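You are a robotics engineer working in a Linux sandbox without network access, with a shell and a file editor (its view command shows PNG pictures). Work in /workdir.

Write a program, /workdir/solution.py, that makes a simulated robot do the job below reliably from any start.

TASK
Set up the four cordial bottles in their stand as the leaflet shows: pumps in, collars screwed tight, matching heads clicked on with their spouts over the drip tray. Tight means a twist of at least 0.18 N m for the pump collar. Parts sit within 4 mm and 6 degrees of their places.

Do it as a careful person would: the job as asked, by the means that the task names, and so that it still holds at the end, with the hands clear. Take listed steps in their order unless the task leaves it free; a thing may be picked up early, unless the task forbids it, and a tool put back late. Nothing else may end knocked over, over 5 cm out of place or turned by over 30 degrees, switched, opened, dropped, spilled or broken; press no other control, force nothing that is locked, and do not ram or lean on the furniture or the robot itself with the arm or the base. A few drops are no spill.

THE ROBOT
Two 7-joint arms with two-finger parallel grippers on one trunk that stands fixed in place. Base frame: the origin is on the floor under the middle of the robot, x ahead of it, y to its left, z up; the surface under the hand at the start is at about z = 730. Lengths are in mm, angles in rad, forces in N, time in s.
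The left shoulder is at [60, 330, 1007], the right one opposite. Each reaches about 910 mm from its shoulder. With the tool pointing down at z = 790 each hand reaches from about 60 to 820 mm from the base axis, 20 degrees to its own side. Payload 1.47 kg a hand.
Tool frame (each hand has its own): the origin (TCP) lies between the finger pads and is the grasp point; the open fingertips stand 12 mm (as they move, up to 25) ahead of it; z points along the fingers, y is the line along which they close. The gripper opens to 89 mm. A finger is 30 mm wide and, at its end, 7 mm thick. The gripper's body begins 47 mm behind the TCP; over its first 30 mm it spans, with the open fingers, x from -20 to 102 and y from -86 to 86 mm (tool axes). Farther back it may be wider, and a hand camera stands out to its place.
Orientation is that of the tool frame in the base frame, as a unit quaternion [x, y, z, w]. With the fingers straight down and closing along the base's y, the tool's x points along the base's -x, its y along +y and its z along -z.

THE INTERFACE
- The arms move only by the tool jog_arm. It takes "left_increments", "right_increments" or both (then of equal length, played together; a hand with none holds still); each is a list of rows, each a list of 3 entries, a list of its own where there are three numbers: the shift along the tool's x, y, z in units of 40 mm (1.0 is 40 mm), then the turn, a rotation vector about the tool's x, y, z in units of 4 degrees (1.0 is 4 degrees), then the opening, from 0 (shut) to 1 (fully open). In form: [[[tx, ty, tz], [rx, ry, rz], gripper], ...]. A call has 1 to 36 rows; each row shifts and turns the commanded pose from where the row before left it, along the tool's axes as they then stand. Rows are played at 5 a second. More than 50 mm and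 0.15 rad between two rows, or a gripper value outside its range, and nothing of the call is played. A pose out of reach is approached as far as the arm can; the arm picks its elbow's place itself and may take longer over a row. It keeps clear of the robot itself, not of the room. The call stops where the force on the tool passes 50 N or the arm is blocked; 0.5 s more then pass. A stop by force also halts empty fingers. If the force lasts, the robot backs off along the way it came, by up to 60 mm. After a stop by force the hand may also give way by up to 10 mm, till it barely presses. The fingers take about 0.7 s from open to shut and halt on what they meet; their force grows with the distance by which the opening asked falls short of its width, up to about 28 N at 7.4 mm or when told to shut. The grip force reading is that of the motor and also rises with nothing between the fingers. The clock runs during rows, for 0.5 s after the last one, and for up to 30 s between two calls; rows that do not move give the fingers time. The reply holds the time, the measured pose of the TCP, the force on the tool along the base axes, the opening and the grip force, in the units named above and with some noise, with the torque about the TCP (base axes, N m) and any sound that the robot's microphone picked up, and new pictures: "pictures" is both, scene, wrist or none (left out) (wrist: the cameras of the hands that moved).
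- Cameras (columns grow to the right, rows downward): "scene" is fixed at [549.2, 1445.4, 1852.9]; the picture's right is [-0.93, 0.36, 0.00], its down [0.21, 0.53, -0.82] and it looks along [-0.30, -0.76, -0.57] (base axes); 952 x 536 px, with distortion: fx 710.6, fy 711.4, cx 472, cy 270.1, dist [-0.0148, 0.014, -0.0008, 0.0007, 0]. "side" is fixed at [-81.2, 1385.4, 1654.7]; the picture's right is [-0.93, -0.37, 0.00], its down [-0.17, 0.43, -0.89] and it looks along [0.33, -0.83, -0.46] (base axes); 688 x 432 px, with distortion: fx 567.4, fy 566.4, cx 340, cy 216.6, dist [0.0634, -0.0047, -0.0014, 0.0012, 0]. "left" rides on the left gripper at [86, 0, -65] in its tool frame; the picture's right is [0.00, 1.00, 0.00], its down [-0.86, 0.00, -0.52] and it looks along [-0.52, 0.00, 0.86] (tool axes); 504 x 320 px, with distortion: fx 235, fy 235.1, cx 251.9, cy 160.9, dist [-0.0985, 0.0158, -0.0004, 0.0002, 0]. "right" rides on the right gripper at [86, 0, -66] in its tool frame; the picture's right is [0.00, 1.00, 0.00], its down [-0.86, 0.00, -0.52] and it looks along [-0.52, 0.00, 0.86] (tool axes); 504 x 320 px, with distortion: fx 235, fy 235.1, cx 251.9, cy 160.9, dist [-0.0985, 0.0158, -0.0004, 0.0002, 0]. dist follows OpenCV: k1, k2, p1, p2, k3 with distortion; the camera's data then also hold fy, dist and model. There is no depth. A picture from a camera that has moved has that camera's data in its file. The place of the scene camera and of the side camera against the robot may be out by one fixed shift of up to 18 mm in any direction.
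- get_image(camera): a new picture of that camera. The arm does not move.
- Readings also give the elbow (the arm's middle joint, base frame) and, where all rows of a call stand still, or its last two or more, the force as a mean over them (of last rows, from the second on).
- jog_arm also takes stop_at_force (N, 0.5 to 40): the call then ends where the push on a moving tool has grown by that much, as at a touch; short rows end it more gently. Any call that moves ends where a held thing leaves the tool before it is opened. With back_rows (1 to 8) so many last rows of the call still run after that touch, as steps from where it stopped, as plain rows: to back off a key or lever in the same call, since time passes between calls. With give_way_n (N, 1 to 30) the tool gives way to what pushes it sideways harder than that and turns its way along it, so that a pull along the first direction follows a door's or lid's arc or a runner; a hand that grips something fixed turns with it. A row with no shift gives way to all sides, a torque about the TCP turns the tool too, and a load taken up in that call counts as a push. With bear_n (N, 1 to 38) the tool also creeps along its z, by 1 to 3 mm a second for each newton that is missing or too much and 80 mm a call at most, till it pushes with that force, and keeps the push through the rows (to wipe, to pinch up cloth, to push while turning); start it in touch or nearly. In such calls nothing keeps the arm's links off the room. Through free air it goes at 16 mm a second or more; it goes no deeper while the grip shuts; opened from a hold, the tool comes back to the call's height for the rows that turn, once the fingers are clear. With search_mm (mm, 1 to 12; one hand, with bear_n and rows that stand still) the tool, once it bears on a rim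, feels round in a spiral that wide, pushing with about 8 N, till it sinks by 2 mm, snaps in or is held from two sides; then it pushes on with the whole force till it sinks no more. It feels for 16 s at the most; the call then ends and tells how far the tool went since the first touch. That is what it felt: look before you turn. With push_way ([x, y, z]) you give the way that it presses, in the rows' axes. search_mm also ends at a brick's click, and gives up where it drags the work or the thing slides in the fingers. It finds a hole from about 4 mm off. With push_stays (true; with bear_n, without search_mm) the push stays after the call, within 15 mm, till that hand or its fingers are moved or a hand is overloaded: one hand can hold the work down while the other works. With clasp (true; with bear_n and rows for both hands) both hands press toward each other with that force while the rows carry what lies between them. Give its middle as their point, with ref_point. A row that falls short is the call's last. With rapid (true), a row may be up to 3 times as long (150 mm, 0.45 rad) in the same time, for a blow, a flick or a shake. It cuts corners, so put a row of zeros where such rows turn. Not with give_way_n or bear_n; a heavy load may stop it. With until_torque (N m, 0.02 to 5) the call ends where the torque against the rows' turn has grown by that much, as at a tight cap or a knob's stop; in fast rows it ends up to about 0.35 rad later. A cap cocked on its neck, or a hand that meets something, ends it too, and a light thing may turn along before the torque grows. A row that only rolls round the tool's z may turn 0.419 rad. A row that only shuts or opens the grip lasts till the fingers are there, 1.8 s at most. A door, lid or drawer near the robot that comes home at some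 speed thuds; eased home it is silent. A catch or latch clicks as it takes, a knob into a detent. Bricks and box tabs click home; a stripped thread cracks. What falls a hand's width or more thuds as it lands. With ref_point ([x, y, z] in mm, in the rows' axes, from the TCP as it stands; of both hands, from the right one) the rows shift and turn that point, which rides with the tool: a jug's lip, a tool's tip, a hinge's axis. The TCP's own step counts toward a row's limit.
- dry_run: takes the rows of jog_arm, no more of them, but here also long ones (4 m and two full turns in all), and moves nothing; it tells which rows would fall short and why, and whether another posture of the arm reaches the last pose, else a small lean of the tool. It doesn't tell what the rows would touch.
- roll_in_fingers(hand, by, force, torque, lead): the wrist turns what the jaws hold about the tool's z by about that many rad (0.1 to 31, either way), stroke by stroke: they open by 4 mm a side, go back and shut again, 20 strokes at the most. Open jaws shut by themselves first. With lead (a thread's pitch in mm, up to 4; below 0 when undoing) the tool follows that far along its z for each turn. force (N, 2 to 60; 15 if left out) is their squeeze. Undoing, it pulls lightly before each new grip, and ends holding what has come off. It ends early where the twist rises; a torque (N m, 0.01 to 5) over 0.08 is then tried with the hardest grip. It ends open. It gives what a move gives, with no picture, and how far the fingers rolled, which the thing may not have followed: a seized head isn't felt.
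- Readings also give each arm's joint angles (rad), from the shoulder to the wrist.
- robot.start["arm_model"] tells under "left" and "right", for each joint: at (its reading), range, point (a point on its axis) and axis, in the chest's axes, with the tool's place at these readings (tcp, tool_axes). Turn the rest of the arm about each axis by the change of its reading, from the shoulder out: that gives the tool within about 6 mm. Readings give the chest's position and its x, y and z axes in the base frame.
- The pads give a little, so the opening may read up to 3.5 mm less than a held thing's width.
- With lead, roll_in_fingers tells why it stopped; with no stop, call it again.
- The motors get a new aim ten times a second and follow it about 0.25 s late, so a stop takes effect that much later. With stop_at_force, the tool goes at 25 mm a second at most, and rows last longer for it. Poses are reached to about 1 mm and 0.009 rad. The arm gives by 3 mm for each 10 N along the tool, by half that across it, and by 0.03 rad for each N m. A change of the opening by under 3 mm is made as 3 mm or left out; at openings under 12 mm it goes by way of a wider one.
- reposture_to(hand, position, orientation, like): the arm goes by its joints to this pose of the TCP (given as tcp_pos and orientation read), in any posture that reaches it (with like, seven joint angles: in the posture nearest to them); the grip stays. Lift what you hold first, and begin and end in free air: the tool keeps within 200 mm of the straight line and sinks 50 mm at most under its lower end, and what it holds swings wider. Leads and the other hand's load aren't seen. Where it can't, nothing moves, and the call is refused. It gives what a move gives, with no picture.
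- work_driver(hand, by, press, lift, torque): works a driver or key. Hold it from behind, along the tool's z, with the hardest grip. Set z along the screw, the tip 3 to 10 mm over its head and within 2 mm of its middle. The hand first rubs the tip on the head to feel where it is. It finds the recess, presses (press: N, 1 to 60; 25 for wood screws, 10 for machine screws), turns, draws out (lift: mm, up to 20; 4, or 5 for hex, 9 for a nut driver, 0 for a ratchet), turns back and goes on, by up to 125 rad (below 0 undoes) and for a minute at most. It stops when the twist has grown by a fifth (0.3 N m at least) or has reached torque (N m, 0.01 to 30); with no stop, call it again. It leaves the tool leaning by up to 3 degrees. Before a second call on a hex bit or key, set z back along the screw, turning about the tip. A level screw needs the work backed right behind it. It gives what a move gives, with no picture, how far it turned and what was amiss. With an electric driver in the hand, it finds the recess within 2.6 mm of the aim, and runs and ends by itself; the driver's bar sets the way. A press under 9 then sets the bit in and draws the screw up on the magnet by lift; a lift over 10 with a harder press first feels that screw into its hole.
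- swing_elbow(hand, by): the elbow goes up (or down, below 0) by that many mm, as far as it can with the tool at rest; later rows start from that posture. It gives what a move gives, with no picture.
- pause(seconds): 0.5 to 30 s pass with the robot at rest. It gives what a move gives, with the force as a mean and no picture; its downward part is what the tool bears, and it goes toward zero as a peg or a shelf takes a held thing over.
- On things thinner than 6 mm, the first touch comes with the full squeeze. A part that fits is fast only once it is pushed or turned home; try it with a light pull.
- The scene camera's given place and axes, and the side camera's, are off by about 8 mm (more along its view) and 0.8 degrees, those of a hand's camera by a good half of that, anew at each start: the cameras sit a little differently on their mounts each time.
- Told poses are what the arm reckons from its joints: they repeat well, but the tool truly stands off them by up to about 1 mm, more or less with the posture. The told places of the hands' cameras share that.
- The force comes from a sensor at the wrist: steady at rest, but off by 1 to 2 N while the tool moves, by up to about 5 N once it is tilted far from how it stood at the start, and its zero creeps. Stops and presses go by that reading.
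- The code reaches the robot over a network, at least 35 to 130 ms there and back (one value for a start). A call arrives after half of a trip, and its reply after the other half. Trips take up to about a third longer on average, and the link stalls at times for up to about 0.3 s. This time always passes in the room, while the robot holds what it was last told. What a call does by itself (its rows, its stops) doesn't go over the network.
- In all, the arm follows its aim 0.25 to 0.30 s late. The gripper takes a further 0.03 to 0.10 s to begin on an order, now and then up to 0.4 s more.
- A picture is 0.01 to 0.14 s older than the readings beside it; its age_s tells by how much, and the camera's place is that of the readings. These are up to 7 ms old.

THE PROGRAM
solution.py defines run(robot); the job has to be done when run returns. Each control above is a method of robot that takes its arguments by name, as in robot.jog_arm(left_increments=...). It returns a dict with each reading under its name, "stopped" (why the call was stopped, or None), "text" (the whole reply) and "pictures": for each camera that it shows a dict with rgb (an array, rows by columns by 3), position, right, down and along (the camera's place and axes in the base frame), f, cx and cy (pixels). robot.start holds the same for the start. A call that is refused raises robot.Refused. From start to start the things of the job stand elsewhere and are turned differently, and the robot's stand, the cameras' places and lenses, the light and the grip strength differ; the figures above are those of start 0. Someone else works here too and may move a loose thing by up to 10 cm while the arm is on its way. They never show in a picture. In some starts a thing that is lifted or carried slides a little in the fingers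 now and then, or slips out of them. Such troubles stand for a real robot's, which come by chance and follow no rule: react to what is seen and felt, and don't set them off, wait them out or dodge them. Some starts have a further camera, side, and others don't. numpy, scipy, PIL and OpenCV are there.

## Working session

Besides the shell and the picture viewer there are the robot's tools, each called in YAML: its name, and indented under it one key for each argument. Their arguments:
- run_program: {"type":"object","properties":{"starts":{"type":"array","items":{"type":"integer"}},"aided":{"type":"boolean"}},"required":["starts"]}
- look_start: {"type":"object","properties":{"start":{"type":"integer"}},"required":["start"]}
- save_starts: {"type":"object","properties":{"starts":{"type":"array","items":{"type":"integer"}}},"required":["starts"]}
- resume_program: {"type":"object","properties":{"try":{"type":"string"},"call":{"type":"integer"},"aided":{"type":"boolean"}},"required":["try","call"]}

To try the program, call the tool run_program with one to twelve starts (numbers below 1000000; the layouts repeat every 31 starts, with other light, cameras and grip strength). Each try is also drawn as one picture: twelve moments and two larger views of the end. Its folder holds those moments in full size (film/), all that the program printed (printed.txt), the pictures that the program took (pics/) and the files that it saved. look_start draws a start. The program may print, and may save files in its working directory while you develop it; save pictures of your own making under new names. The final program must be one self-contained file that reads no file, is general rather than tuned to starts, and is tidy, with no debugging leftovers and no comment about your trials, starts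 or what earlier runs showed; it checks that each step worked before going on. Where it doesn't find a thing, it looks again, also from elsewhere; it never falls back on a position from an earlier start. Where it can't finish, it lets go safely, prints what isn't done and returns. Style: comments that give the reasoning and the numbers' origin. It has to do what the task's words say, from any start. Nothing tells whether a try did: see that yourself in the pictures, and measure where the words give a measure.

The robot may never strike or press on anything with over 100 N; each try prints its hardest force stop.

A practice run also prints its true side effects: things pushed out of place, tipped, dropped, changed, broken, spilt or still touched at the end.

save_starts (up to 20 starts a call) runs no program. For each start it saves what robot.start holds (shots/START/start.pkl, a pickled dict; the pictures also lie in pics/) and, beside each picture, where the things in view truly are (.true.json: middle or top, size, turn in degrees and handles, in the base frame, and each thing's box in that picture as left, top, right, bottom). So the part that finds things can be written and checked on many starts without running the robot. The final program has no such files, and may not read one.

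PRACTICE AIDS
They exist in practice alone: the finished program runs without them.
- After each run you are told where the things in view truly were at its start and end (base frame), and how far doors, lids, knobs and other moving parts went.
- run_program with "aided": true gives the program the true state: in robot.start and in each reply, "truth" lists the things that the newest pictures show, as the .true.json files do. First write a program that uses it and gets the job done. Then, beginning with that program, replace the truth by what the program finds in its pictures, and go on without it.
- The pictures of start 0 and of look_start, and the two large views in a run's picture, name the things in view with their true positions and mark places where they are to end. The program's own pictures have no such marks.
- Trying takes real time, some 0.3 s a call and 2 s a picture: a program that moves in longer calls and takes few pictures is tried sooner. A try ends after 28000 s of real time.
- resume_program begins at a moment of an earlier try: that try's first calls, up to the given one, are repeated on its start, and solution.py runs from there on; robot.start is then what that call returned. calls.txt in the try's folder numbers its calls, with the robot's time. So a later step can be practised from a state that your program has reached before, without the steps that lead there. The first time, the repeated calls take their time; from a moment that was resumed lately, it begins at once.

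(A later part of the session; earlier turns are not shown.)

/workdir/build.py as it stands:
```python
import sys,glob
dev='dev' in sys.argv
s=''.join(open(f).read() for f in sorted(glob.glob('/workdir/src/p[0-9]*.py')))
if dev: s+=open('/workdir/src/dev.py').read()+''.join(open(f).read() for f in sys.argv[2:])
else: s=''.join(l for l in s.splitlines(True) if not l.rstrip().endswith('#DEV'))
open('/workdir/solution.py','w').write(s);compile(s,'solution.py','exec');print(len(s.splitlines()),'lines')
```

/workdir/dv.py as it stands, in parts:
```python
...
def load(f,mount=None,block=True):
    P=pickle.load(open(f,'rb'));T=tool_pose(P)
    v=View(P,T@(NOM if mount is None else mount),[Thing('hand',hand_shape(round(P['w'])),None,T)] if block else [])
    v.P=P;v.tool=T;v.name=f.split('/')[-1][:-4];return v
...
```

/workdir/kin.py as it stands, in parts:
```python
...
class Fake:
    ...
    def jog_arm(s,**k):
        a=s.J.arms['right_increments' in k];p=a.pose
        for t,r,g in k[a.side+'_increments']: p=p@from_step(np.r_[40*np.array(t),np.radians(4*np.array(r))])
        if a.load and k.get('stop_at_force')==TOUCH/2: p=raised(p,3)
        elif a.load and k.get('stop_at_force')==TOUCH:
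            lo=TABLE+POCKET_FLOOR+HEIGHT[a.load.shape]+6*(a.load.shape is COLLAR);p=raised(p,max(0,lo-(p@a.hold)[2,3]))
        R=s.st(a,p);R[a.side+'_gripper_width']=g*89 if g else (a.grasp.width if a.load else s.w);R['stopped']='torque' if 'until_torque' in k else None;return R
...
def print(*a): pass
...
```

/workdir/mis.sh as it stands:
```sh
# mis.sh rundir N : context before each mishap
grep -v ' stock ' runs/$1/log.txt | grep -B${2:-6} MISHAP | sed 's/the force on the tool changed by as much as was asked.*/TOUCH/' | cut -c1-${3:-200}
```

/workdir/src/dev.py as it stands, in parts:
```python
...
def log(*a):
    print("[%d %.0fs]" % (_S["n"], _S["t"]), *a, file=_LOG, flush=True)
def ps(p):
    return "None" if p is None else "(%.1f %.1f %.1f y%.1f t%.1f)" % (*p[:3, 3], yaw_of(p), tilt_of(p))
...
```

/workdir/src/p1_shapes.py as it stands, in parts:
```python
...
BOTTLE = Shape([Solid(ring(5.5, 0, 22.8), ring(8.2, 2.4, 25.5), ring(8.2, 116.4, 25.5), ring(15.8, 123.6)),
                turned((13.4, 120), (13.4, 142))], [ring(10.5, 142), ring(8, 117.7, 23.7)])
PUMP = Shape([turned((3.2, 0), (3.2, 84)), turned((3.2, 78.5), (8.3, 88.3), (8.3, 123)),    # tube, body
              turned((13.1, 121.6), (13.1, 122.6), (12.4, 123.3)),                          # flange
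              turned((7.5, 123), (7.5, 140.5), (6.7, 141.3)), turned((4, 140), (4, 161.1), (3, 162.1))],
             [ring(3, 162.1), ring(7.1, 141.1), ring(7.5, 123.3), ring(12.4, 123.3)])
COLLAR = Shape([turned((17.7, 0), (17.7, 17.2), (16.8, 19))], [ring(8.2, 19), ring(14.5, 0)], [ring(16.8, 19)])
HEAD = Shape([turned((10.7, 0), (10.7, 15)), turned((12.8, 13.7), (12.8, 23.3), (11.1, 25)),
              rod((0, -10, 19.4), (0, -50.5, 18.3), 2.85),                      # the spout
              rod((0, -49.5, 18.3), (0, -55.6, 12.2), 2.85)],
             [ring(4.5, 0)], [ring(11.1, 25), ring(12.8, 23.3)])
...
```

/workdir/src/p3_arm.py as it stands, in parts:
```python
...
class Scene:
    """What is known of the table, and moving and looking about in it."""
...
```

```bash
cd /workdir && cat > x2.py <<'E'

# ---- practice harness: open the fingers at random points of a carry, to test the recovery
ROUNDS = 14
_R = {}
_view = Scene.view
def _dview(self, arm, pressed=False):
    if "rng" not in _R:
        _R["rng"] = r = np.random.default_rng(int(abs(np.asarray(arm.robot.start["pictures"]["left"]["rgb"], np.int64).sum())))
        _R["plan"] = {PUMP: r.integers(1, 10), COLLAR: r.integers(1, 10), HEAD: r.integers(1, 10), BOTTLE: r.choice([1, 4, 5, 8, 99, 99, 99, 99])}
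    if arm.load and arm.load.shape in _R["plan"]:
        _R["plan"][arm.load.shape] -= 1
        if _R["plan"][arm.load.shape] == 0:
            log("INJECTED DROP", arm.load.name, ps(arm.load.pose)); print("(test drop of the %s)" % arm.load.name)
            w = (arm.width + 8) / 89; d = [float(x) for x in _R["rng"].normal(0, 0.08, 2)] + [0]
            arm.robot.jog_arm(**{arm.side + "_increments": [[d, [0, 0, 0], w]] * 3}); _S["n"] += 1
    return _view(self, arm, pressed)
Scene.view = _dview
E
python3 build.py dev x2.py
```

```text
1864 lines
```

run_program:
  starts: [156,157,160,163,166,167,170,174,175,178]
  aided: true

```text
start 156: the program ran to its end; ended at 1234 s after 576 calls; force stops 0; side effects: none; picture: runs/021_start156/film.png
truly, at the start (base frame, mm): bottle stand middle [563.0, -51.0, 758.0], turned -16.0 degrees; cordial bottle middle [629.0, 335.0, 807.0], turned -74.0 degrees; pump middle [700.0, -237.0, 825.0], turned -90.0 degrees; cordial bottle middle [501.0, 324.0, 807.0], turned 83.0 degrees; pump middle [700.0, -299.0, 825.0], turned -90.0 degrees; cordial bottle middle [531.0, 193.0, 807.0], turned 143.0 degrees; pump middle [700.0, -361.0, 825.0], turned -90.0 degrees; cordial bottle middle [443.0, 222.0, 807.0], turned 64.0 degrees; pump middle [700.0, -423.0, 825.0], turned -90.0 degrees; pump collar middle [628.0, -210.0, 745.0], turned -70.0 degrees; pump head middle [502.0, -297.0, 748.0], turned -90.0 degrees; pump collar middle [571.0, -348.0, 745.0], turned -83.0 degrees; pump head middle [482.0, -483.0, 748.0], turned -2.0 degrees; pump collar middle [426.0, -292.0, 743.0], turned 86.0 degrees; pump head middle [601.0, -283.0, 748.0], turned -73.0 degrees; pump collar middle [675.0,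 -480.0, 743.0], turned 77.0 degrees
truly, at the end (base frame, mm): bottle stand middle [563.0, -51.0, 758.0], turned -16.0 degrees; cordial bottle middle [470.0, 4.0, 817.0], turned -105.0 degrees; pump middle [672.0, -52.0, 847.0], turned -75.0 degrees; cordial bottle middle [538.0, -15.0, 817.0], turned 74.0 degrees; pump middle [537.0, -17.0, 847.0], turned -66.0 degrees; cordial bottle middle [605.0, -33.0, 817.0], turned 164.0 degrees; pump middle [471.0, 5.0, 847.0], turned -36.0 degrees; cordial bottle middle [672.0, -53.0, 817.0], turned -15.0 degrees; pump middle [606.0, -33.0, 847.0], turned -56.0 degrees; pump collar middle [628.0, -210.0, 745.0], turned -70.0 degrees; pump head middle [502.0, -297.0, 748.0], turned -90.0 degrees; pump collar middle [571.0, -348.0, 745.0], turned -83.0 degrees; pump head middle [483.0, -483.0, 748.0], turned -2.0 degrees; pump collar middle [426.0, -292.0, 743.0], turned 86.0 degrees; pump head middle [601.0, -283.0, 748.0], turned -73.0 degrees; pump collar middle [675.0, -480.0, 743.0], turned 77.0 degrees
(test drop of the pump)
Looking round again: the pump has slipped out of the fingers.
Looking round again: the fingers did not close on the pump.
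Looking round again: the fingers did not close on the pump.
Looking round again: no hand can get at the pump.
Looking round again: no hand can get at the pump.
Looking round again: no hand can get at the pump.
Looking round again: no hand can get at the pump.
Looking round again: no hand can get at the pump.
Looking round again: no hand can get at the pump.
Looking round again: no hand can get at the pump.
Looking round again: no hand can get at the pump.
Looking round again: no hand can get at the pump.
Looking round again: no hand can get at the pump.
Looking round again: no hand can get at the pump.
Not done at the green bottle: the pump is not in place.
Not done at the yellow bottle: the collar is not in place.
Not done at the yellow bottle: the collar is not tight.
Not done at the red bottle: the collar is not in place.
Not done at the red bottle: the collar is not tight.
Not done at the teal bottle: the collar is not in place.
Not done at the teal bottle: the collar is not tight.
Not done at the green bottle: the collar is not in place.
Not done at the green bottle: the collar is not tight.
Not done at the yellow bottle: the head is not in place.
Not done at the yellow bottle: the head is not clicked on.
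Not done at the red bottle: the head is not in place.
Not done at the red bottle: the head is not clicked on.
Not done at the teal bottle: the head is not in place.
Not done at the teal bottle: the head is not clicked on.
Not done at the green bottle: the head is not in place.
Not done at the green bottle: the head is not clicked on.

start 157: the program ran to its end; ended at 1412 s after 651 calls; force stops 0; side effects: none; picture: runs/021_start157/film.png
truly, at the start (base frame, mm): bottle stand middle [529.0, 97.0, 758.0], turned -177.0 degrees; cordial bottle middle [601.0, 491.0, 807.0], turned -90.0 degrees; pump middle [650.0, -87.0, 825.0], turned -90.0 degrees; cordial bottle middle [397.0, 314.0, 807.0], turned -144.0 degrees; pump middle [650.0, -149.0, 825.0], turned -90.0 degrees; cordial bottle middle [579.0, 400.0, 807.0], turned -171.0 degrees; pump middle [650.0, -211.0, 825.0], turned -90.0 degrees; cordial bottle middle [481.0, 436.0, 807.0], turned 30.0 degrees; pump middle [650.0, -273.0, 825.0], turned -90.0 degrees; pump collar middle [438.0, -13.0, 739.0], turned 95.0 degrees; pump head middle [475.0, -149.0, 748.0], turned -136.0 degrees; pump collar middle [605.0, -112.0, 745.0], turned -93.0 degrees; pump head middle [491.0, -305.0, 748.0], turned 81.0 degrees; pump collar middle [569.0, -45.0, 745.0], turned -41.0 degrees; pump head middle [378.0, -34.0, 742.0], turned -8.0 degrees; pump collar middle [591.0, -323.0, 745.0], turned 1.0 degrees
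truly, at the end (base frame, mm): bottle stand middle [529.0, 97.0, 758.0], turned -177.0 degrees; cordial bottle middle [636.0, 75.0, 817.0], turned -88.0 degrees; pump middle [565.0, 71.0, 847.0], turned -81.0 degrees; cordial bottle middle [566.0, 71.0, 817.0], turned -179.0 degrees; pump middle [426.0, 64.0, 847.0], turned -53.0 degrees; cordial bottle middle [496.0, 68.0, 817.0], turned -179.0 degrees; pump middle [635.0, 75.0, 847.0], turned -54.0 degrees; cordial bottle middle [426.0, 64.0, 817.0], turned 1.0 degrees; pump middle [496.0, 68.0, 847.0], turned -55.0 degrees; pump collar middle [426.0, 64.0, 883.0], turned 107.0 degrees; pump head middle [634.0, 98.0, 929.0], turned -177.0 degrees; pump collar middle [566.0, 71.0, 883.0], turned 12.0 degrees; pump head middle [564.0, 94.0, 930.0], turned -177.0 degrees; pump collar middle [636.0, 75.0, 883.0], turned 2.0 degrees; pump head middle [495.0, 91.0, 929.0], turned -177.0 degrees; pump collar middle [496.0, 68.0, 883.0], turned 133.0 degrees
(test drop of the pump)
Looking round again: the pump has slipped out of the fingers.
(test drop of the collar)
Looking round again: the collar has slipped out of the fingers.
(test drop of the green head)
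Looking round again: the green head has slipped out of the fingers.

start 160: the program ran to its end; ended at 1862 s after 846 calls; force stops 1, the hardest at 61 N; side effects: none; picture: runs/021_start160/film.png
truly, at the start (base frame, mm): bottle stand middle [633.0, 127.0, 758.0], turned -94.0 degrees; cordial bottle middle [622.0, 486.0, 807.0], turned 94.0 degrees; pump middle [700.0, -93.0, 825.0], turned -89.0 degrees; cordial bottle middle [503.0, 366.0, 807.0], turned 71.0 degrees; pump middle [701.0, -155.0, 825.0], turned -89.0 degrees; cordial bottle middle [610.0, 349.0, 807.0], turned -45.0 degrees; pump middle [702.0, -217.0, 825.0], turned -89.0 degrees; cordial bottle middle [445.0, 444.0, 807.0], turned -92.0 degrees; pump middle [703.0, -279.0, 825.0], turned -89.0 degrees; pump collar middle [506.0, -96.0, 745.0], turned -4.0 degrees; pump head middle [493.0, -151.0, 748.0], turned 97.0 degrees; pump collar middle [601.0, -153.0, 745.0], turned -89.0 degrees; pump head middle [473.0, -324.0, 748.0], turned 48.0 degrees; pump collar middle [602.0, -221.0, 745.0], turned -89.0 degrees; pump head middle [468.0, 0.0, 742.0], turned -137.0 degrees; pump collar middle [592.0, -303.0, 745.0], turned -67.0 degrees
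truly, at the end (base frame, mm): bottle stand middle [633.0, 128.0, 758.0], turned -94.0 degrees; cordial bottle middle [668.0, 231.0, 817.0], turned -5.0 degrees; pump middle [663.0, 161.0, 847.0], turned -94.0 degrees; cordial bottle middle [663.0, 161.0, 817.0], turned 84.0 degrees; pump middle [654.0, 22.0, 847.0], turned -76.0 degrees; cordial bottle middle [658.0, 91.0, 817.0], turned 175.0 degrees; pump middle [659.0, 91.0, 847.0], turned -75.0 degrees; cordial bottle middle [654.0, 22.0, 817.0], turned 175.0 degrees; pump middle [668.0, 231.0, 847.0], turned 5.0 degrees; pump collar middle [658.0, 91.0, 883.0], turned 17.0 degrees; pump head middle [645.0, 233.0, 929.0], turned -94.0 degrees; pump collar middle [663.0, 161.0, 883.0], turned -70.0 degrees; pump head middle [640.0, 162.0, 929.0], turned -93.0 degrees; pump collar middle [668.0, 231.0, 883.0], turned -58.0 degrees; pump head middle [636.0, 93.0, 929.0], turned -94.0 degrees; pump collar middle [654.0, 22.0, 883.0], turned -66.0 degrees
(test drop of the teal bottle)
Looking round again: the teal bottle has slipped out of the fingers.
(test drop of the pump)
Looking round again: the pump has slipped out of the fingers.
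Looking round again: the left arm was stopped on its way: stopped (left hand): the force on the tool passed its limit at 61 N (the readings are from after the stop); the commanded pose is now the measured one.
Looking round again: the left arm has no free way.
Looking round again: the pump did not stay in its seat.
(test drop of the collar)
Looking round again: the collar has slipped out of the fingers.
Looking round again: the collar is not where it was.
(test drop of the red head)
Looking round again: the red head has slipped out of the fingers.

start 163: the program ran to its end; ended at 1462 s after 662 calls; force stops 0; side effects: none; picture: runs/021_start163/film.png
truly, at the start (base frame, mm): bottle stand middle [508.0, 86.0, 758.0], turned -97.0 degrees; cordial bottle middle [530.0, 486.0, 807.0], turned -45.0 degrees; pump middle [600.0, -137.0, 825.0], turned -90.0 degrees; cordial bottle middle [536.0, 345.0, 807.0], turned -96.0 degrees; pump middle [600.0, -199.0, 825.0], turned -90.0 degrees; cordial bottle middle [350.0, 441.0, 807.0], turned -63.0 degrees; pump middle [600.0, -261.0, 825.0], turned -90.0 degrees; cordial bottle middle [363.0, 279.0, 807.0], turned 64.0 degrees; pump middle [600.0, -323.0, 825.0], turned -90.0 degrees; pump collar middle [332.0, -310.0, 744.0], turned 171.0 degrees; pump head middle [349.0, -81.0, 742.0], turned -85.0 degrees; pump collar middle [533.0, -178.0, 745.0], turned 75.0 degrees; pump head middle [418.0, -333.0, 748.0], turned -113.0 degrees; pump collar middle [469.0, -226.0, 745.0], turned 136.0 degrees; pump head middle [390.0, -158.0, 748.0], turned -15.0 degrees; pump collar middle [495.0, -357.0, 745.0], turned 85.0 degrees
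truly, at the end (base frame, mm): bottle stand middle [509.0, 86.0, 758.0], turned -98.0 degrees; cordial bottle middle [550.0, 187.0, 817.0], turned -99.0 degrees; pump middle [522.0, -22.0, 847.0], turned -68.0 degrees; cordial bottle middle [540.0, 117.0, 817.0], turned 171.0 degrees; pump middle [541.0, 117.0, 847.0], turned -60.0 degrees; cordial bottle middle [531.0, 48.0, 817.0], turned 170.0 degrees; pump middle [549.0, 187.0, 847.0], turned -39.0 degrees; cordial bottle middle [522.0, -22.0, 817.0], turned 81.0 degrees; pump middle [531.0, 48.0, 847.0], turned -54.0 degrees; pump collar middle [522.0, -22.0, 883.0], turned -83.0 degrees; pump head middle [527.0, 189.0, 929.0], turned -97.0 degrees; pump collar middle [540.0, 117.0, 883.0], turned -164.0 degrees; pump head middle [518.0, 120.0, 929.0], turned -97.0 degrees; pump collar middle [550.0, 187.0, 883.0], turned 169.0 degrees; pump head middle [509.0, 51.0, 929.0], turned -97.0 degrees; pump collar middle [531.0, 48.0, 883.0], turned 144.0 degrees
(test drop of the pump)
Looking round again: the pump has slipped out of the fingers.
(test drop of the collar)
Looking round again: the collar has slipped out of the fingers.
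(test drop of the yellow head)
Looking round again: the yellow head has slipped out of the fingers.
Looking round again: the green head is not where it was.

start 166: the program ran to its end; ended at 2044 s after 782 calls; force stops 0; side effects: none; picture: runs/021_start166/film.png
truly, at the start (base frame, mm): bottle stand middle [512.0, 130.0, 758.0], turned -90.0 degrees; cordial bottle middle [503.0, 488.0, 807.0], turned -107.0 degrees; pump middle [600.0, -87.0, 825.0], turned -90.0 degrees; cordial bottle middle [397.0, 554.0, 807.0], turned 92.0 degrees; pump middle [600.0, -149.0, 825.0], turned -90.0 degrees; cordial bottle middle [484.0, 346.0, 807.0], turned 121.0 degrees; pump middle [600.0, -211.0, 825.0], turned -90.0 degrees; cordial bottle middle [360.0, 386.0, 807.0], turned 110.0 degrees; pump middle [600.0, -273.0, 825.0], turned -90.0 degrees; pump collar middle [369.0, -11.0, 739.0], turned 160.0 degrees; pump head middle [402.0, -147.0, 748.0], turned -90.0 degrees; pump collar middle [532.0, -95.0, 745.0], turned 168.0 degrees; pump head middle [541.0, -326.0, 742.0], turned -106.0 degrees; pump collar middle [485.0, -183.0, 745.0], turned -156.0 degrees; pump head middle [453.0, -89.0, 748.0], turned -84.0 degrees; pump collar middle [457.0, -325.0, 744.0], turned -87.0 degrees
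truly, at the end (base frame, mm): 
(test drop of the green bottle)
Looking round again: the green bottle has slipped out of the fingers.
(test drop of the pump)
Looking round again: the pump has slipped out of the fingers.
(test drop of the collar)
Looking round again: the collar has slipped out of the fingers.
Looking round again: the collar is not where it was.
Looking round again: the collar has slipped out of the fingers.
Looking round again: no collar is to be seen.
Looking round again: no collar is to be seen.
Looking round again: no collar is to be seen.
Looking round again: no collar is to be seen.
Looking round again: no collar is to be seen.
Looking round again: no collar is to be seen.
Looking round again: no collar is to be seen.
Looking round again: no collar is to be seen.
Looking round again: no collar is to be seen.
Not done at the teal bottle: the collar is not in place.
Not done at the teal bottle: the collar is not tight.
Not done at the yellow bottle: the head is not in place.
Not done at the yellow bottle: the head is not clicked on.
Not done at the red bottle: the head is not in place.
Not done at the red bottle: the head is not clicked on.
Not done at the green bottle: the head is not in place.
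Not done at the green bottle: the head is not clicked on.
Not done at the teal bottle: the head is not in place.
Not done at the teal bottle: the head is not clicked on.

start 167: the program ran to its end; ended at 1401 s after 634 calls; force stops 0; side effects: none; picture: runs/021_start167/film.png
truly, at the start (base frame, mm): bottle stand middle [440.0, 121.0, 758.0], turned 171.0 degrees; cordial bottle middle [470.0, 440.0, 807.0], turned -120.0 degrees; pump middle [550.0, -137.0, 825.0], turned -90.0 degrees; cordial bottle middle [302.0, 357.0, 807.0], turned -62.0 degrees; pump middle [550.0, -199.0, 825.0], turned -90.0 degrees; cordial bottle middle [343.0, 479.0, 807.0], turned 129.0 degrees; pump middle [550.0, -261.0, 825.0], turned -90.0 degrees; cordial bottle middle [473.0, 327.0, 807.0], turned -91.0 degrees; pump middle [550.0, -323.0, 825.0], turned -90.0 degrees; pump collar middle [449.0, -203.0, 745.0], turned -91.0 degrees; pump head middle [369.0, -176.0, 748.0], turned 101.0 degrees; pump collar middle [277.0, -161.0, 743.0], turned 120.0 degrees; pump head middle [353.0, -374.0, 748.0], turned 19.0 degrees; pump collar middle [486.0, -264.0, 745.0], turned -93.0 degrees; pump head middle [342.0, -261.0, 748.0], turned -69.0 degrees; pump collar middle [432.0, -348.0, 745.0], turned 58.0 degrees
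truly, at the end (base frame, mm): bottle stand middle [441.0, 121.0, 758.0], turned 170.0 degrees; cordial bottle middle [540.0, 77.0, 817.0], turned -101.0 degrees; pump middle [401.0, 100.0, 847.0], turned -56.0 degrees; cordial bottle middle [471.0, 88.0, 817.0], turned -101.0 degrees; pump middle [471.0, 88.0, 847.0], turned -44.0 degrees; cordial bottle middle [402.0, 100.0, 817.0], turned 79.0 degrees; pump middle [540.0, 77.0, 847.0], turned -63.0 degrees; cordial bottle middle [332.0, 112.0, 817.0], turned -102.0 degrees; pump middle [333.0, 112.0, 847.0], turned -54.0 degrees; pump collar middle [471.0, 88.0, 883.0], turned -62.0 degrees; pump head middle [544.0, 100.0, 929.0], turned 170.0 degrees; pump collar middle [332.0, 112.0, 883.0], turned -109.0 degrees; pump head middle [475.0, 110.0, 929.0], turned 170.0 degrees; pump collar middle [540.0, 77.0, 883.0], turned 42.0 degrees; pump head middle [405.0, 122.0, 929.0], turned 170.0 degrees; pump collar middle [402.0, 100.0, 883.0], turned 133.0 degrees
(test drop of the pump)
Looking round again: the pump has slipped out of the fingers.
(test drop of the collar)
Looking round again: the collar has slipped out of the fingers.
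(test drop of the green head)
Looking round again: the green head has slipped out of the fingers.

start 170: the program ran to its end; ended at 1740 s after 746 calls; force stops 0; side effects: none; picture: runs/021_start170/film.png
truly, at the start (base frame, mm): bottle stand middle [527.0, 99.0, 758.0], turned 168.0 degrees; cordial bottle middle [491.0, 416.0, 807.0], turned -139.0 degrees; pump middle [655.0, -92.0, 825.0], turned -90.0 degrees; cordial bottle middle [435.0, 554.0, 807.0], turned -94.0 degrees; pump middle [655.0, -154.0, 825.0], turned -90.0 degrees; cordial bottle middle [555.0, 317.0, 807.0], turned -111.0 degrees; pump middle [655.0, -216.0, 825.0], turned -90.0 degrees; cordial bottle middle [588.0, 401.0, 807.0], turned 12.0 degrees; pump middle [655.0, -278.0, 825.0], turned -90.0 degrees; pump collar middle [525.0, -70.0, 745.0], turned 94.0 degrees; pump head middle [503.0, -187.0, 748.0], turned 137.0 degrees; pump collar middle [587.0, -69.0, 745.0], turned -160.0 degrees; pump head middle [418.0, -288.0, 748.0], turned -46.0 degrees; pump collar middle [579.0, -265.0, 745.0], turned 104.0 degrees; pump head middle [439.0, -77.0, 748.0], turned 17.0 degrees; pump collar middle [508.0, -288.0, 745.0], turned -177.0 degrees
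truly, at the end (base frame, mm): bottle stand middle [527.0, 100.0, 758.0], turned 168.0 degrees; cordial bottle middle [624.0, 51.0, 817.0], turned 166.0 degrees; pump middle [624.0, 51.0, 847.0], turned -87.0 degrees; cordial bottle middle [555.0, 65.0, 817.0], turned -104.0 degrees; pump middle [487.0, 80.0, 847.0], turned -50.0 degrees; cordial bottle middle [487.0, 80.0, 817.0], turned -104.0 degrees; pump middle [556.0, 65.0, 847.0], turned -52.0 degrees; cordial bottle middle [419.0, 94.0, 817.0], turned -13.0 degrees; pump middle [418.0, 94.0, 847.0], turned -42.0 degrees; pump collar middle [555.0, 65.0, 883.0], turned 101.0 degrees; pump head middle [629.0, 73.0, 929.0], turned 168.0 degrees; pump collar middle [487.0, 80.0, 883.0], turned -164.0 degrees; pump head middle [560.0, 87.0, 928.0], turned 168.0 degrees; pump collar middle [624.0, 51.0, 883.0], turned 101.0 degrees; pump head middle [491.0, 102.0, 929.0], turned 169.0 degrees; pump collar middle [419.0, 94.0, 883.0], turned -135.0 degrees
Looking round again: the teal bottle has slipped out of the fingers.
(test drop of the red bottle)
Looking round again: the red bottle has slipped out of the fingers.
(test drop of the pump)
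Looking round again: the pump has slipped out of the fingers.
(test drop of the collar)
Looking round again: the collar has slipped out of the fingers.
(test drop of the teal head)
Looking round again: the teal head has slipped out of the fingers.
Looking round again: the teal head is not where it was.

start 174: the program ran to its end; ended at 1713 s after 583 calls; force stops 0; side effects: none; picture: runs/021_start174/film.png
truly, at the start (base frame, mm): bottle stand middle [469.0, 78.0, 758.0], turned -89.0 degrees; cordial bottle middle [403.0, 504.0, 807.0], turned 85.0 degrees; pump middle [600.0, -137.0, 825.0], turned -90.0 degrees; cordial bottle middle [396.0, 406.0, 807.0], turned -14.0 degrees; pump middle [600.0, -199.0, 825.0], turned -90.0 degrees; cordial bottle middle [359.0, 317.0, 807.0], turned 1.0 degrees; pump middle [600.0, -261.0, 825.0], turned -90.0 degrees; cordial bottle middle [505.0, 397.0, 807.0], turned 88.0 degrees; pump middle [600.0, -323.0, 825.0], turned -90.0 degrees; pump collar middle [536.0, -142.0, 745.0], turned -23.0 degrees; pump head middle [366.0, -219.0, 748.0], turned 83.0 degrees; pump collar middle [460.0, -141.0, 745.0], turned 132.0 degrees; pump head middle [329.0, -341.0, 742.0], turned 178.0 degrees; pump collar middle [517.0, -261.0, 745.0], turned 109.0 degrees; pump head middle [380.0, -121.0, 748.0], turned 123.0 degrees; pump collar middle [549.0, -322.0, 745.0], turned 178.0 degrees
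truly, at the end (base frame, mm): bottle stand middle [469.0, 78.0, 758.0], turned -89.0 degrees; cordial bottle middle [495.0, 186.0, 818.0], turned 91.0 degrees; pump middle [600.0, -137.0, 825.0], turned -90.0 degrees; cordial bottle middle [517.0, 127.0, 848.0], turned -88.0 degrees; pump middle [600.0, -199.0, 825.0], turned -90.0 degrees; cordial bottle middle [497.0, 42.0, 817.0], turned 1.0 degrees; pump middle [600.0, -261.0, 825.0], turned -90.0 degrees; cordial bottle middle [498.0, -27.0, 817.0], turned 1.0 degrees; pump middle [600.0, -323.0, 825.0], turned -90.0 degrees; pump collar middle [536.0, -142.0, 745.0], turned -23.0 degrees; pump head middle [366.0, -219.0, 748.0], turned 83.0 degrees; pump collar middle [460.0, -141.0, 745.0], turned 132.0 degrees; pump head middle [329.0, -341.0, 742.0], turned 178.0 degrees; pump collar middle [517.0, -261.0, 745.0], turned 109.0 degrees; pump head middle [380.0, -121.0, 748.0], turned 123.0 degrees; pump collar middle [549.0, -322.0, 745.0], turned 178.0 degrees
(test drop of the green bottle)
Looking round again: the green bottle has slipped out of the fingers.
Looking round again: the green bottle is not where it was.
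Looking round again: no green bottle is to be seen.
Looking round again: no green bottle is to be seen.
Looking round again: no green bottle is to be seen.
Looking round again: no green bottle is to be seen.
Looking round again: no green bottle is to be seen.
Looking round again: no green bottle is to be seen.
Looking round again: no green bottle is to be seen.
Looking round again: no green bottle is to be seen.
Looking round again: no green bottle is to be seen.
Looking round again: no green bottle is to be seen.
Looking round again: no green bottle is to be seen.
Looking round again: no green bottle is to be seen.
Not done at the green bottle: the bottle is not in place.
Not done at the teal bottle: the pump is not in place.
Not done at the red bottle: the pump is not in place.
Not done at the yellow bottle: the pump is not in place.
Not done at the green bottle: the pump is not in place.
Not done at the teal bottle: the collar is not in place.
Not done at the teal bottle: the collar is not tight.
Not done at the red bottle: the collar is not in place.
Not done at the red bottle: the collar is not tight.
Not done at the yellow bottle: the collar is not in place.
Not done at the yellow bottle: the collar is not tight.
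Not done at the green bottle: the collar is not in place.
Not done at the green bottle: the collar is not tight.
Not done at the teal bottle: the head is not in place.
Not done at the teal bottle: the head is not clicked on.
Not done at the red bottle: the head is not in place.
Not done at the red bottle: the head is not clicked on.
Not done at the yellow bottle: the head is not in place.
Not done at the yellow bottle: the head is not clicked on.
Not done at the green bottle: the head is not in place.
Not done at the green bottle: the head is not clicked on.

start 175: the program ran to its end; ended at 2294 s after 1060 calls; force stops 0; side effects: none; picture: runs/021_start175/film.png
truly, at the start (base frame, mm): bottle stand middle [502.0, 26.0, 758.0], turned -92.0 degrees; cordial bottle middle [510.0, 343.0, 807.0], turned -167.0 degrees; pump middle [595.0, -211.0, 825.0], turned -88.0 degrees; cordial bottle middle [384.0, 432.0, 807.0], turned -156.0 degrees; pump middle [597.0, -273.0, 825.0], turned -88.0 degrees; cordial bottle middle [512.0, 238.0, 807.0], turned 135.0 degrees; pump middle [599.0, -335.0, 825.0], turned -88.0 degrees; cordial bottle middle [395.0, 312.0, 807.0], turned 76.0 degrees; pump middle [601.0, -397.0, 825.0], turned -88.0 degrees; pump collar middle [499.0, -334.0, 745.0], turned 140.0 degrees; pump head middle [357.0, -120.0, 742.0], turned -115.0 degrees; pump collar middle [497.0, -273.0, 745.0], turned -88.0 degrees; pump head middle [403.0, -408.0, 748.0], turned -88.0 degrees; pump collar middle [348.0, -349.0, 745.0], turned -40.0 degrees; pump head middle [414.0, -222.0, 748.0], turned 120.0 degrees; pump collar middle [521.0, -395.0, 745.0], turned 12.0 degrees
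truly, at the end (base frame, mm): bottle stand middle [502.0, 27.0, 758.0], turned -92.0 degrees; cordial bottle middle [534.0, 130.0, 817.0], turned 85.0 degrees; pump middle [530.0, 61.0, 847.0], turned -52.0 degrees; cordial bottle middle [531.0, 61.0, 817.0], turned 176.0 degrees; pump middle [526.0, -79.0, 847.0], turned -86.0 degrees; cordial bottle middle [528.0, -10.0, 817.0], turned 86.0 degrees; pump middle [528.0, -9.0, 847.0], turned -53.0 degrees; cordial bottle middle [525.0, -79.0, 817.0], turned -4.0 degrees; pump middle [624.0, -45.0, 739.0], turned 42.0 degrees; pump collar middle [534.0, 130.0, 883.0], turned 140.0 degrees; pump head middle [514.0, 131.0, 905.0], turned -93.0 degrees; pump collar middle [531.0, 61.0, 883.0], turned -111.0 degrees; pump head middle [508.0, 62.0, 929.0], turned -92.0 degrees; pump collar middle [525.0, -79.0, 883.0], turned -37.0 degrees; pump head middle [505.0, -8.0, 929.0], turned -92.0 degrees; pump collar middle [528.0, -10.0, 883.0], turned -24.0 degrees
(test drop of the teal bottle)
Looking round again: the teal bottle has slipped out of the fingers.
(test drop of the pump)
Looking round again: the pump has slipped out of the fingers.
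(test drop of the collar)
Looking round again: the collar has slipped out of the fingers.
Looking round again: the collar is not where it was.
Looking round again: the teal bottle's collar did not come tight.
(test drop of the green head)
Looking round again: the green head has slipped out of the fingers.
Looking round again: the teal head did not stay in its seat.
Looking round again: the teal head did not stay in its seat.
Looking round again: the teal head did not stay in its seat.
Looking round again: the teal head did not stay in its seat.
Looking round again: the teal head did not stay in its seat.
Looking round again: the teal head did not stay in its seat.
Looking round again: the teal head did not stay in its seat.
Looking round again: the teal head did not stay in its seat.
Not done at the teal bottle: the head is not in place.
Not done at the teal bottle: the head is not clicked on.

start 178: the program ran to its end; ended at 2184 s after 959 calls; force stops 0; side effects: none; picture: runs/021_start178/film.png
truly, at the start (base frame, mm): bottle stand middle [561.0, 130.0, 758.0], turned -86.0 degrees; cordial bottle middle [597.0, 541.0, 807.0], turned -53.0 degrees; pump middle [650.0, -87.0, 825.0], turned -90.0 degrees; cordial bottle middle [416.0, 543.0, 807.0], turned -75.0 degrees; pump middle [650.0, -149.0, 825.0], turned -90.0 degrees; cordial bottle middle [573.0, 424.0, 807.0], turned -5.0 degrees; pump middle [650.0, -211.0, 825.0], turned -90.0 degrees; cordial bottle middle [519.0, 331.0, 807.0], turned 32.0 degrees; pump middle [650.0, -273.0, 825.0], turned -90.0 degrees; pump collar middle [562.0, -56.0, 745.0], turned -173.0 degrees; pump head middle [447.0, -110.0, 748.0], turned -82.0 degrees; pump collar middle [587.0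, -144.0, 745.0], turned 41.0 degrees; pump head middle [465.0, -304.0, 748.0], turned 51.0 degrees; pump collar middle [550.0, -214.0, 745.0], turned -90.0 degrees; pump head middle [407.0, -26.0, 742.0], turned -100.0 degrees; pump collar middle [557.0, -272.0, 745.0], turned 110.0 degrees
truly, at the end (base frame, mm): bottle stand middle [561.0, 130.0, 758.0], turned -86.0 degrees; cordial bottle middle [580.0, 237.0, 817.0], turned -88.0 degrees; pump middle [580.0, 237.0, 847.0], turned -82.0 degrees; cordial bottle middle [586.0, 167.0, 817.0], turned -178.0 degrees; pump middle [597.0, 28.0, 847.0], turned -69.0 degrees; cordial bottle middle [591.0, 98.0, 817.0], turned -88.0 degrees; pump middle [585.0, 167.0, 847.0], turned -68.0 degrees; cordial bottle middle [596.0, 28.0, 817.0], turned -87.0 degrees; pump middle [590.0, 98.0, 847.0], turned -58.0 degrees; pump collar middle [586.0, 167.0, 883.0], turned 55.0 degrees; pump head middle [558.0, 235.0, 929.0], turned -86.0 degrees; pump collar middle [591.0, 98.0, 883.0], turned 44.0 degrees; pump head middle [646.0, -13.0, 742.0], turned -59.0 degrees; pump collar middle [596.0, 28.0, 883.0], turned -152.0 degrees; pump head middle [568.0, 96.0, 929.0], turned -85.0 degrees; pump collar middle [580.0, 237.0, 883.0], turned 138.0 degrees
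(test drop of the pump)
Looking round again: the pump has slipped out of the fingers.
Looking round again: the collar has slipped out of the fingers.
Looking round again: the collar is not where it was.
(test drop of the collar)
Looking round again: the collar has slipped out of the fingers.
(test drop of the green head)
Looking round again: the green head has slipped out of the fingers.
Looking round again: the green head has slipped out of the fingers.
Looking round again: the green head has slipped out of the fingers.
Looking round again: no hand can get at the green head.
Looking round again: no hand can get at the green head.
Looking round again: no hand can get at the green head.
Looking round again: no hand can get at the green head.
Looking round again: no hand can get at the green head.
Looking round again: no hand can get at the green head.
Looking round again: no hand can get at the green head.
Not done at the green bottle: the head is not in place.
Not done at the green bottle: the head is not clicked on.
```

```bash
cd /workdir; for r in 156 175; do echo == $r; grep -E "INJECT|MISHAP|confirm.* pump|TAKE pump|stock pump \(" runs/021_start$r/log.txt | awk '/INJECTED DROP pump/{f=1} f' | head -24 | cut -c1-160; done
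```

```text
== 156
[171 315s] INJECTED DROP pump (536.9 -15.7 902.5 y-155.6 t0.3)
[172 315s] MISHAP the pump has slipped out of the fingers
[200 376s]    stock pump (674.0 -52.3 766.0 y-15.6 t0.0) agr 0.60 ERR [ 2.  -0.3  0.1] tilt 0
[200 376s]    stock pump (704.6 588.2 748.9 y60.3 t85.3) agr 0.40 ERR far
[200 376s]    stock pump (700.8 -361.6 744.0 y89.9 t0.0) agr 0.60 ERR [ 0.8 -0.6  0.1] tilt 0
[200 376s]    stock pump (607.2 -33.3 766.0 y-15.6 t0.0) agr 0.62 ERR [ 1.2 -0.3  0. ] tilt 0
[200 376s] TAKE pump right cost 8.9 grasp 4.5 foot 0 tool (700.8 -361.6 897.5 y169.9 t0.0) way [0. 0. 1.]
[220 426s]   confirm#80 pump (471.5 5.3 766.1 y-15.7 t0.2) d [0.6 1.5 0.1] agr 0.48 ERR [ 0.3 -0.   0.1] tilt 0
[221 432s] TAKE pump left cost 26.9 grasp 18.0 foot 0 tool (822.2 511.9 774.4 y150.3 t30.3) way [0. 0. 1.]
[232 449s] MISHAP the fingers did not close on the pump
[260 501s]    stock pump (674.0 -52.2 766.0 y-15.7 t0.0) agr 0.60 ERR [ 2.  -0.2  0. ] tilt 0
[260 501s]    stock pump (703.0 587.0 745.2 y60.1 t85.3) agr 0.39 ERR far
[260 501s]    stock pump (471.3 4.9 766.0 y-15.7 t0.0) agr 0.60 ERR [ 0.3 -0.1  0. ] tilt 0
[260 501s]    stock pump (607.1 -33.3 766.0 y-15.7 t0.0) agr 0.62 ERR [ 1.1 -0.3  0. ] tilt 0
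[260 501s] TAKE pump left cost 33.3 grasp 22.5 foot 0 tool (819.4 509.0 773.2 y150.1 t30.3) way [0. 0. 1.]
[267 523s] TAKE pump left cost 33.3 grasp 22.5 foot 0 tool (811.8 513.5 773.2 y150.1 t30.3) way [0. 0. 1.]
[277 536s] MISHAP the fingers did not close on the pump
[305 590s]    stock pump (673.1 -52.0 766.0 y-15.8 t0.0) agr 0.58 ERR [ 1.1 -0.   0. ] tilt 0
[305 590s]    stock pump (694.9 603.2 739.2 y55.3 t85.3) agr 0.38 ERR far
[305 590s]    stock pump (471.5 4.9 766.0 y-15.8 t0.0) agr 0.57 ERR [ 0.5 -0.1  0.1] tilt 0
[305 590s]    stock pump (606.4 -33.2 766.0 y-15.8 t0.0) agr 0.58 ERR [ 0.4 -0.2  0. ] tilt 0
[305 590s] MISHAP no hand can get at the pump
[332 654s]    stock pump (673.4 -52.2 766.0 y-15.8 t0.0) agr 0.60 ERR [ 1.4 -0.2  0. ] tilt 0
[332 654s]    stock pump (696.5 610.6 739.2 y52.5 t85.3) agr 0.38 ERR far
== 175
[183 367s] INJECTED DROP pump (541.1 -2.3 946.0 y-152.6 t0.1)
[184 367s] MISHAP the pump has slipped out of the fingers
[212 429s]   confirm#53 pump (529.6 131.0 765.8 y-92.3 t0.2) d [-2.9 -0.4 -0.2] agr 0.34 ERR far
[212 429s]    stock pump (531.0 63.4 766.0 y-92.3 t0.0) agr 0.64 ERR [-0.   0.4  0.1] tilt 0
[212 429s]    stock pump (597.6 -272.5 744.0 y91.6 t0.0) agr 0.61 ERR [0.6 0.5 0. ] tilt 0
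[212 429s]    stock pump (599.3 -334.4 744.0 y91.6 t0.0) agr 0.62 ERR [0.3 0.6 0.1] tilt 0
[212 429s]    stock pump (530.2 131.3 766.0 y-92.3 t0.0) agr 0.33 ERR far
[212 429s] TAKE pump right cost 8.9 grasp 4.5 foot 0 tool (597.6 -272.5 897.5 y-168.4 t0.0) way [0. 0. 1.]
[232 484s]   confirm#68 pump (525.8 -79.2 766.1 y-92.3 t0.2) d [1.  0.1 0.1] agr 0.53 ERR [-0.4 -0.1  0.2] tilt 0
[232 484s] TAKE pump right cost 8.9 grasp 4.5 foot 0 tool (599.2 -335.2 897.5 y171.7 t0.0) way [0. 0. 1.]
[252 517s]   confirm#80 pump (529.6 -9.8 766.2 y-92.3 t0.3) d [ 0.8 -0.2  0.2] agr 0.57 ERR [ 0.2 -0.7  0.2] tilt 0
[303 668s] INJECTED DROP collar (491.5 -97.6 947.7 y-152.1 t0.0)
[304 668s] MISHAP the collar has slipped out of the fingers
[332 732s]    stock pump (528.7 61.7 766.0 y-92.2 t0.0) agr 0.44 ERR [-1.3  0.7  0. ] tilt 0
[332 732s]    stock pump (525.8 -78.3 766.0 y-92.2 t0.0) agr 0.63 ERR [-0.2 -0.3  0. ] tilt 0
[332 732s]    stock pump (529.2 -8.3 766.0 y-92.2 t0.0) agr 0.65 ERR [0.2 0.7 0. ] tilt 0
[332 732s]    stock pump (530.6 130.5 766.0 y-92.2 t0.0) agr 0.36 ERR far
[335 759s] MISHAP the collar is not where it was
[363 821s]    stock pump (528.6 61.6 766.0 y-92.3 t0.0) agr 0.46 ERR [-1.4  0.6  0. ] tilt 0
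[363 821s]    stock pump (525.7 -78.5 766.0 y-92.3 t0.0) agr 0.60 ERR [-0.3 -0.5  0. ] tilt 0
[363 821s]    stock pump (529.1 -8.4 766.0 y-92.3 t0.0) agr 0.65 ERR [0.1 0.6 0. ] tilt 0
[363 821s]    stock pump (530.1 130.5 766.0 y-92.3 t0.0) agr 0.37 ERR far
[479 1216s] MISHAP the teal bottle's collar did not come tight
[508 1279s]    stock pump (529.9 60.8 766.0 y-92.2 t0.0) agr 0.54 ERR [-0.1 -0.2  0. ] tilt 0
```

```bash
cd /workdir && grep -v " stock [^p]" runs/021_start160/log.txt | grep -B16 -A3 "was stopped" | sed 's/the force on the tool changed by as much as was asked.*/TOUCH/' | cut -c1-190; grep -E "INJECT|MISHAP|confirm.* pump|TAKE pump|stock pump \(" runs/021_start160/log.txt | awk '/INJECTED DROP pump/{f=1} f' | head -12 | cut -c1-160
```

```text
[259 545s]   refit#81 pump (509.0 168.7 733.2 y170.3 t85.3) d [ 0.1 -0.1  0. ] agr 0.57 ERR [-0.4  0.3  0.8] tilt 85
[260 547s]      . l jog_ {'stop_at_force': 6} (528.5 306.7 765.9 y-99.8 t11.2) w 30.4 F [-0.7 -0.8 -1.5] T [ 0.12 -0.15  0.02] 
[261 549s]      . l jog_  (528.4 306.8 765.8 y-99.6 t11.0) w 14.8 F [-0.7 -0.8 -1.2] T [ 0.08 -0.13  0.02] 
[262 550s]      . l jog_  (528.6 306.8 830.8 y-99.6 t11.0) w 14.8 F [-0.3 -0.5 -1.3] T [ 0.08 -0.07  0.01] 
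[263 551s]      . l jog_  (528.9 306.8 830.6 y-99.6 t11.0) w 14.8 F [-0.4 -0.5 -1.7] T [ 0.07 -0.1   0.  ] 
[263 551s]   hold#82 pump change [0.4 -0.1 -0.0 | 0.0 0.0 -0.0] vs nominal [1.0 -0.1 -0.1 | 0.0 -0.1 -0.0] agr 0.43 ERR [-0.4  0.4  0.9] tilt 85
[263 551s] PLACE left cost 10.7 grasp 27.0 foot 0 tool (640.2 165.7 907.6 y-13.8 t90.1) way [0. 0. 1.]
[264 553s]      . l repo  (528.9 306.4 960.8 y-99.6 t11.0) w 14.8 F [-0.5 -0.3 -1.3] T [ 0.05 -0.1   0.01] 
[265 556s]      . l repo  (628.6 161.6 985.5 y-179.8 t0.3) w 14.8 F [-0.2 -0.6 -1.3] T [ 0.08 -0.05 -0.01] 
[266 556s]      . l jog_  (628.7 162.1 985.7 y-179.8 t0.2) w 14.8 F [-0.2 -0.6 -1.4] T [ 0.08 -0.03  0.  ] 
[266 556s]   hold#83 pump change [0.0 0.0 -0.0 | 0.0 0.0 0.0] vs nominal [1.0 -0.1 -0.1 | 0.0 -0.1 -0.0] agr 0.56 ERR [ 0.  -0.1  0.9] tilt 90
[266 556s]   refit#84 stand (632.5 127.4 730.0 y-93.8 t0.0) d [ 1.6 -0.3 -0. ] agr 0.45 ERR [-0.5  0.4 -0. ] tilt 0
[266 556s]   refit#85 green bottle (663.4 160.7 746.0 y-93.6 t0.0) d [1.2 0.3 0. ] agr 0.4 ERR [ 0.4 -0.3 -0. ] tilt 0
[267 559s]      . l repo  (629.0 162.2 1045.6 y-179.8 t0.2) w 14.8 F [-0.5 -0.4 -1.2] T [ 0.04 -0.1  -0.02] 
[268 562s]      . l repo  (642.6 165.7 1100.3 y-25.5 t90.3) w 14.8 F [-1.2 -0.6 -1.5] T [-0.11 -0.14  0.05] 
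[269 564s]      . l repo  (670.7 237.2 1010.1 y-110.2 t89.1) w 14.8 F [-1.8 -3.   4.1] T [-0.44 -0.13  0.07] stops so far: 1, the hardest at 61 N | stopped (left hand): the force on the tool
[269 564s] MISHAP the left arm was stopped on its way: stopped (left hand): the force on the tool passed its limit at 61 N (the readings are from after the stop); the commanded pose is now t
[270 568s]      . l jog_ {'stop_at_force': 6} (670.6 237.6 1038.4 y-117.3 t88.7) w 14.8 F [-1.2 -0.9 -1.4] T [-0.08 -0.14  0.08] stops so far: 1, the hardest at 61 N
[270 568s] MISHAP the left arm has no free way
[271 574s]      . l repo  (729.6 177.3 931.6 y110.3 t36.9) w 14.8 F [-0.8 -1.1 -1.4] T [ 0.12 -0.18  0.08] stops so far: 1, the hardest at 61 N
[163 341s] INJECTED DROP pump (580.4 181.5 892.1 y166.1 t0.2)
[164 341s] MISHAP the pump has slipped out of the fingers
[191 400s]    stock pump (701.2 -216.3 744.0 y90.9 t0.0) agr 0.56 ERR [-0.8  0.7  0.1] tilt 0
[191 400s]    stock pump (702.4 -278.3 744.0 y90.9 t0.0) agr 0.54 ERR [-0.6  0.7  0.1] tilt 0
[191 400s]    stock pump (508.5 168.2 733.2 y170.3 t85.3) agr 0.57 ERR [-0.8 -0.2  0.8] tilt 85
[191 400s]    stock pump (700.4 -154.4 744.0 y90.9 t0.0) agr 0.56 ERR [-0.6  0.6  0. ] tilt 0
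[191 400s] TAKE pump right cost 15.3 grasp 10.5 foot 0 tool (694.8 -217.5 901.3 y-169.1 t30.0) way [0. 0. 1.]
[212 457s]   confirm#55 pump (657.0 91.1 766.1 y-93.8 t0.2) d [0.5 0.5 0.1] agr 0.5 ERR [-0.2  0.1  0.2] tilt 0
[212 457s] TAKE pump right cost 10.6 grasp 7.5 foot 0 tool (697.9 -155.2 900.4 y-169.1 t15.0) way [0. 0. 1.]
[232 491s]   confirm#67 pump (653.2 23.2 766.1 y-93.9 t0.2) d [1.1 1.2 0.1] agr 0.59 ERR [-0.9 -0.1  0.1] tilt 0
[232 491s] TAKE pump right cost 20.7 grasp 18.0 foot 0 tool (691.4 -276.1 902.2 y170.9 t45.0) way [0. 0. 1.]
[252 529s]   confirm#79 pump (663.8 230.5 766.1 y-93.8 t0.3) d [-1.   0.6  0.1] agr 0.48 ERR [-0.7  0.4  0.1] tilt 0
```

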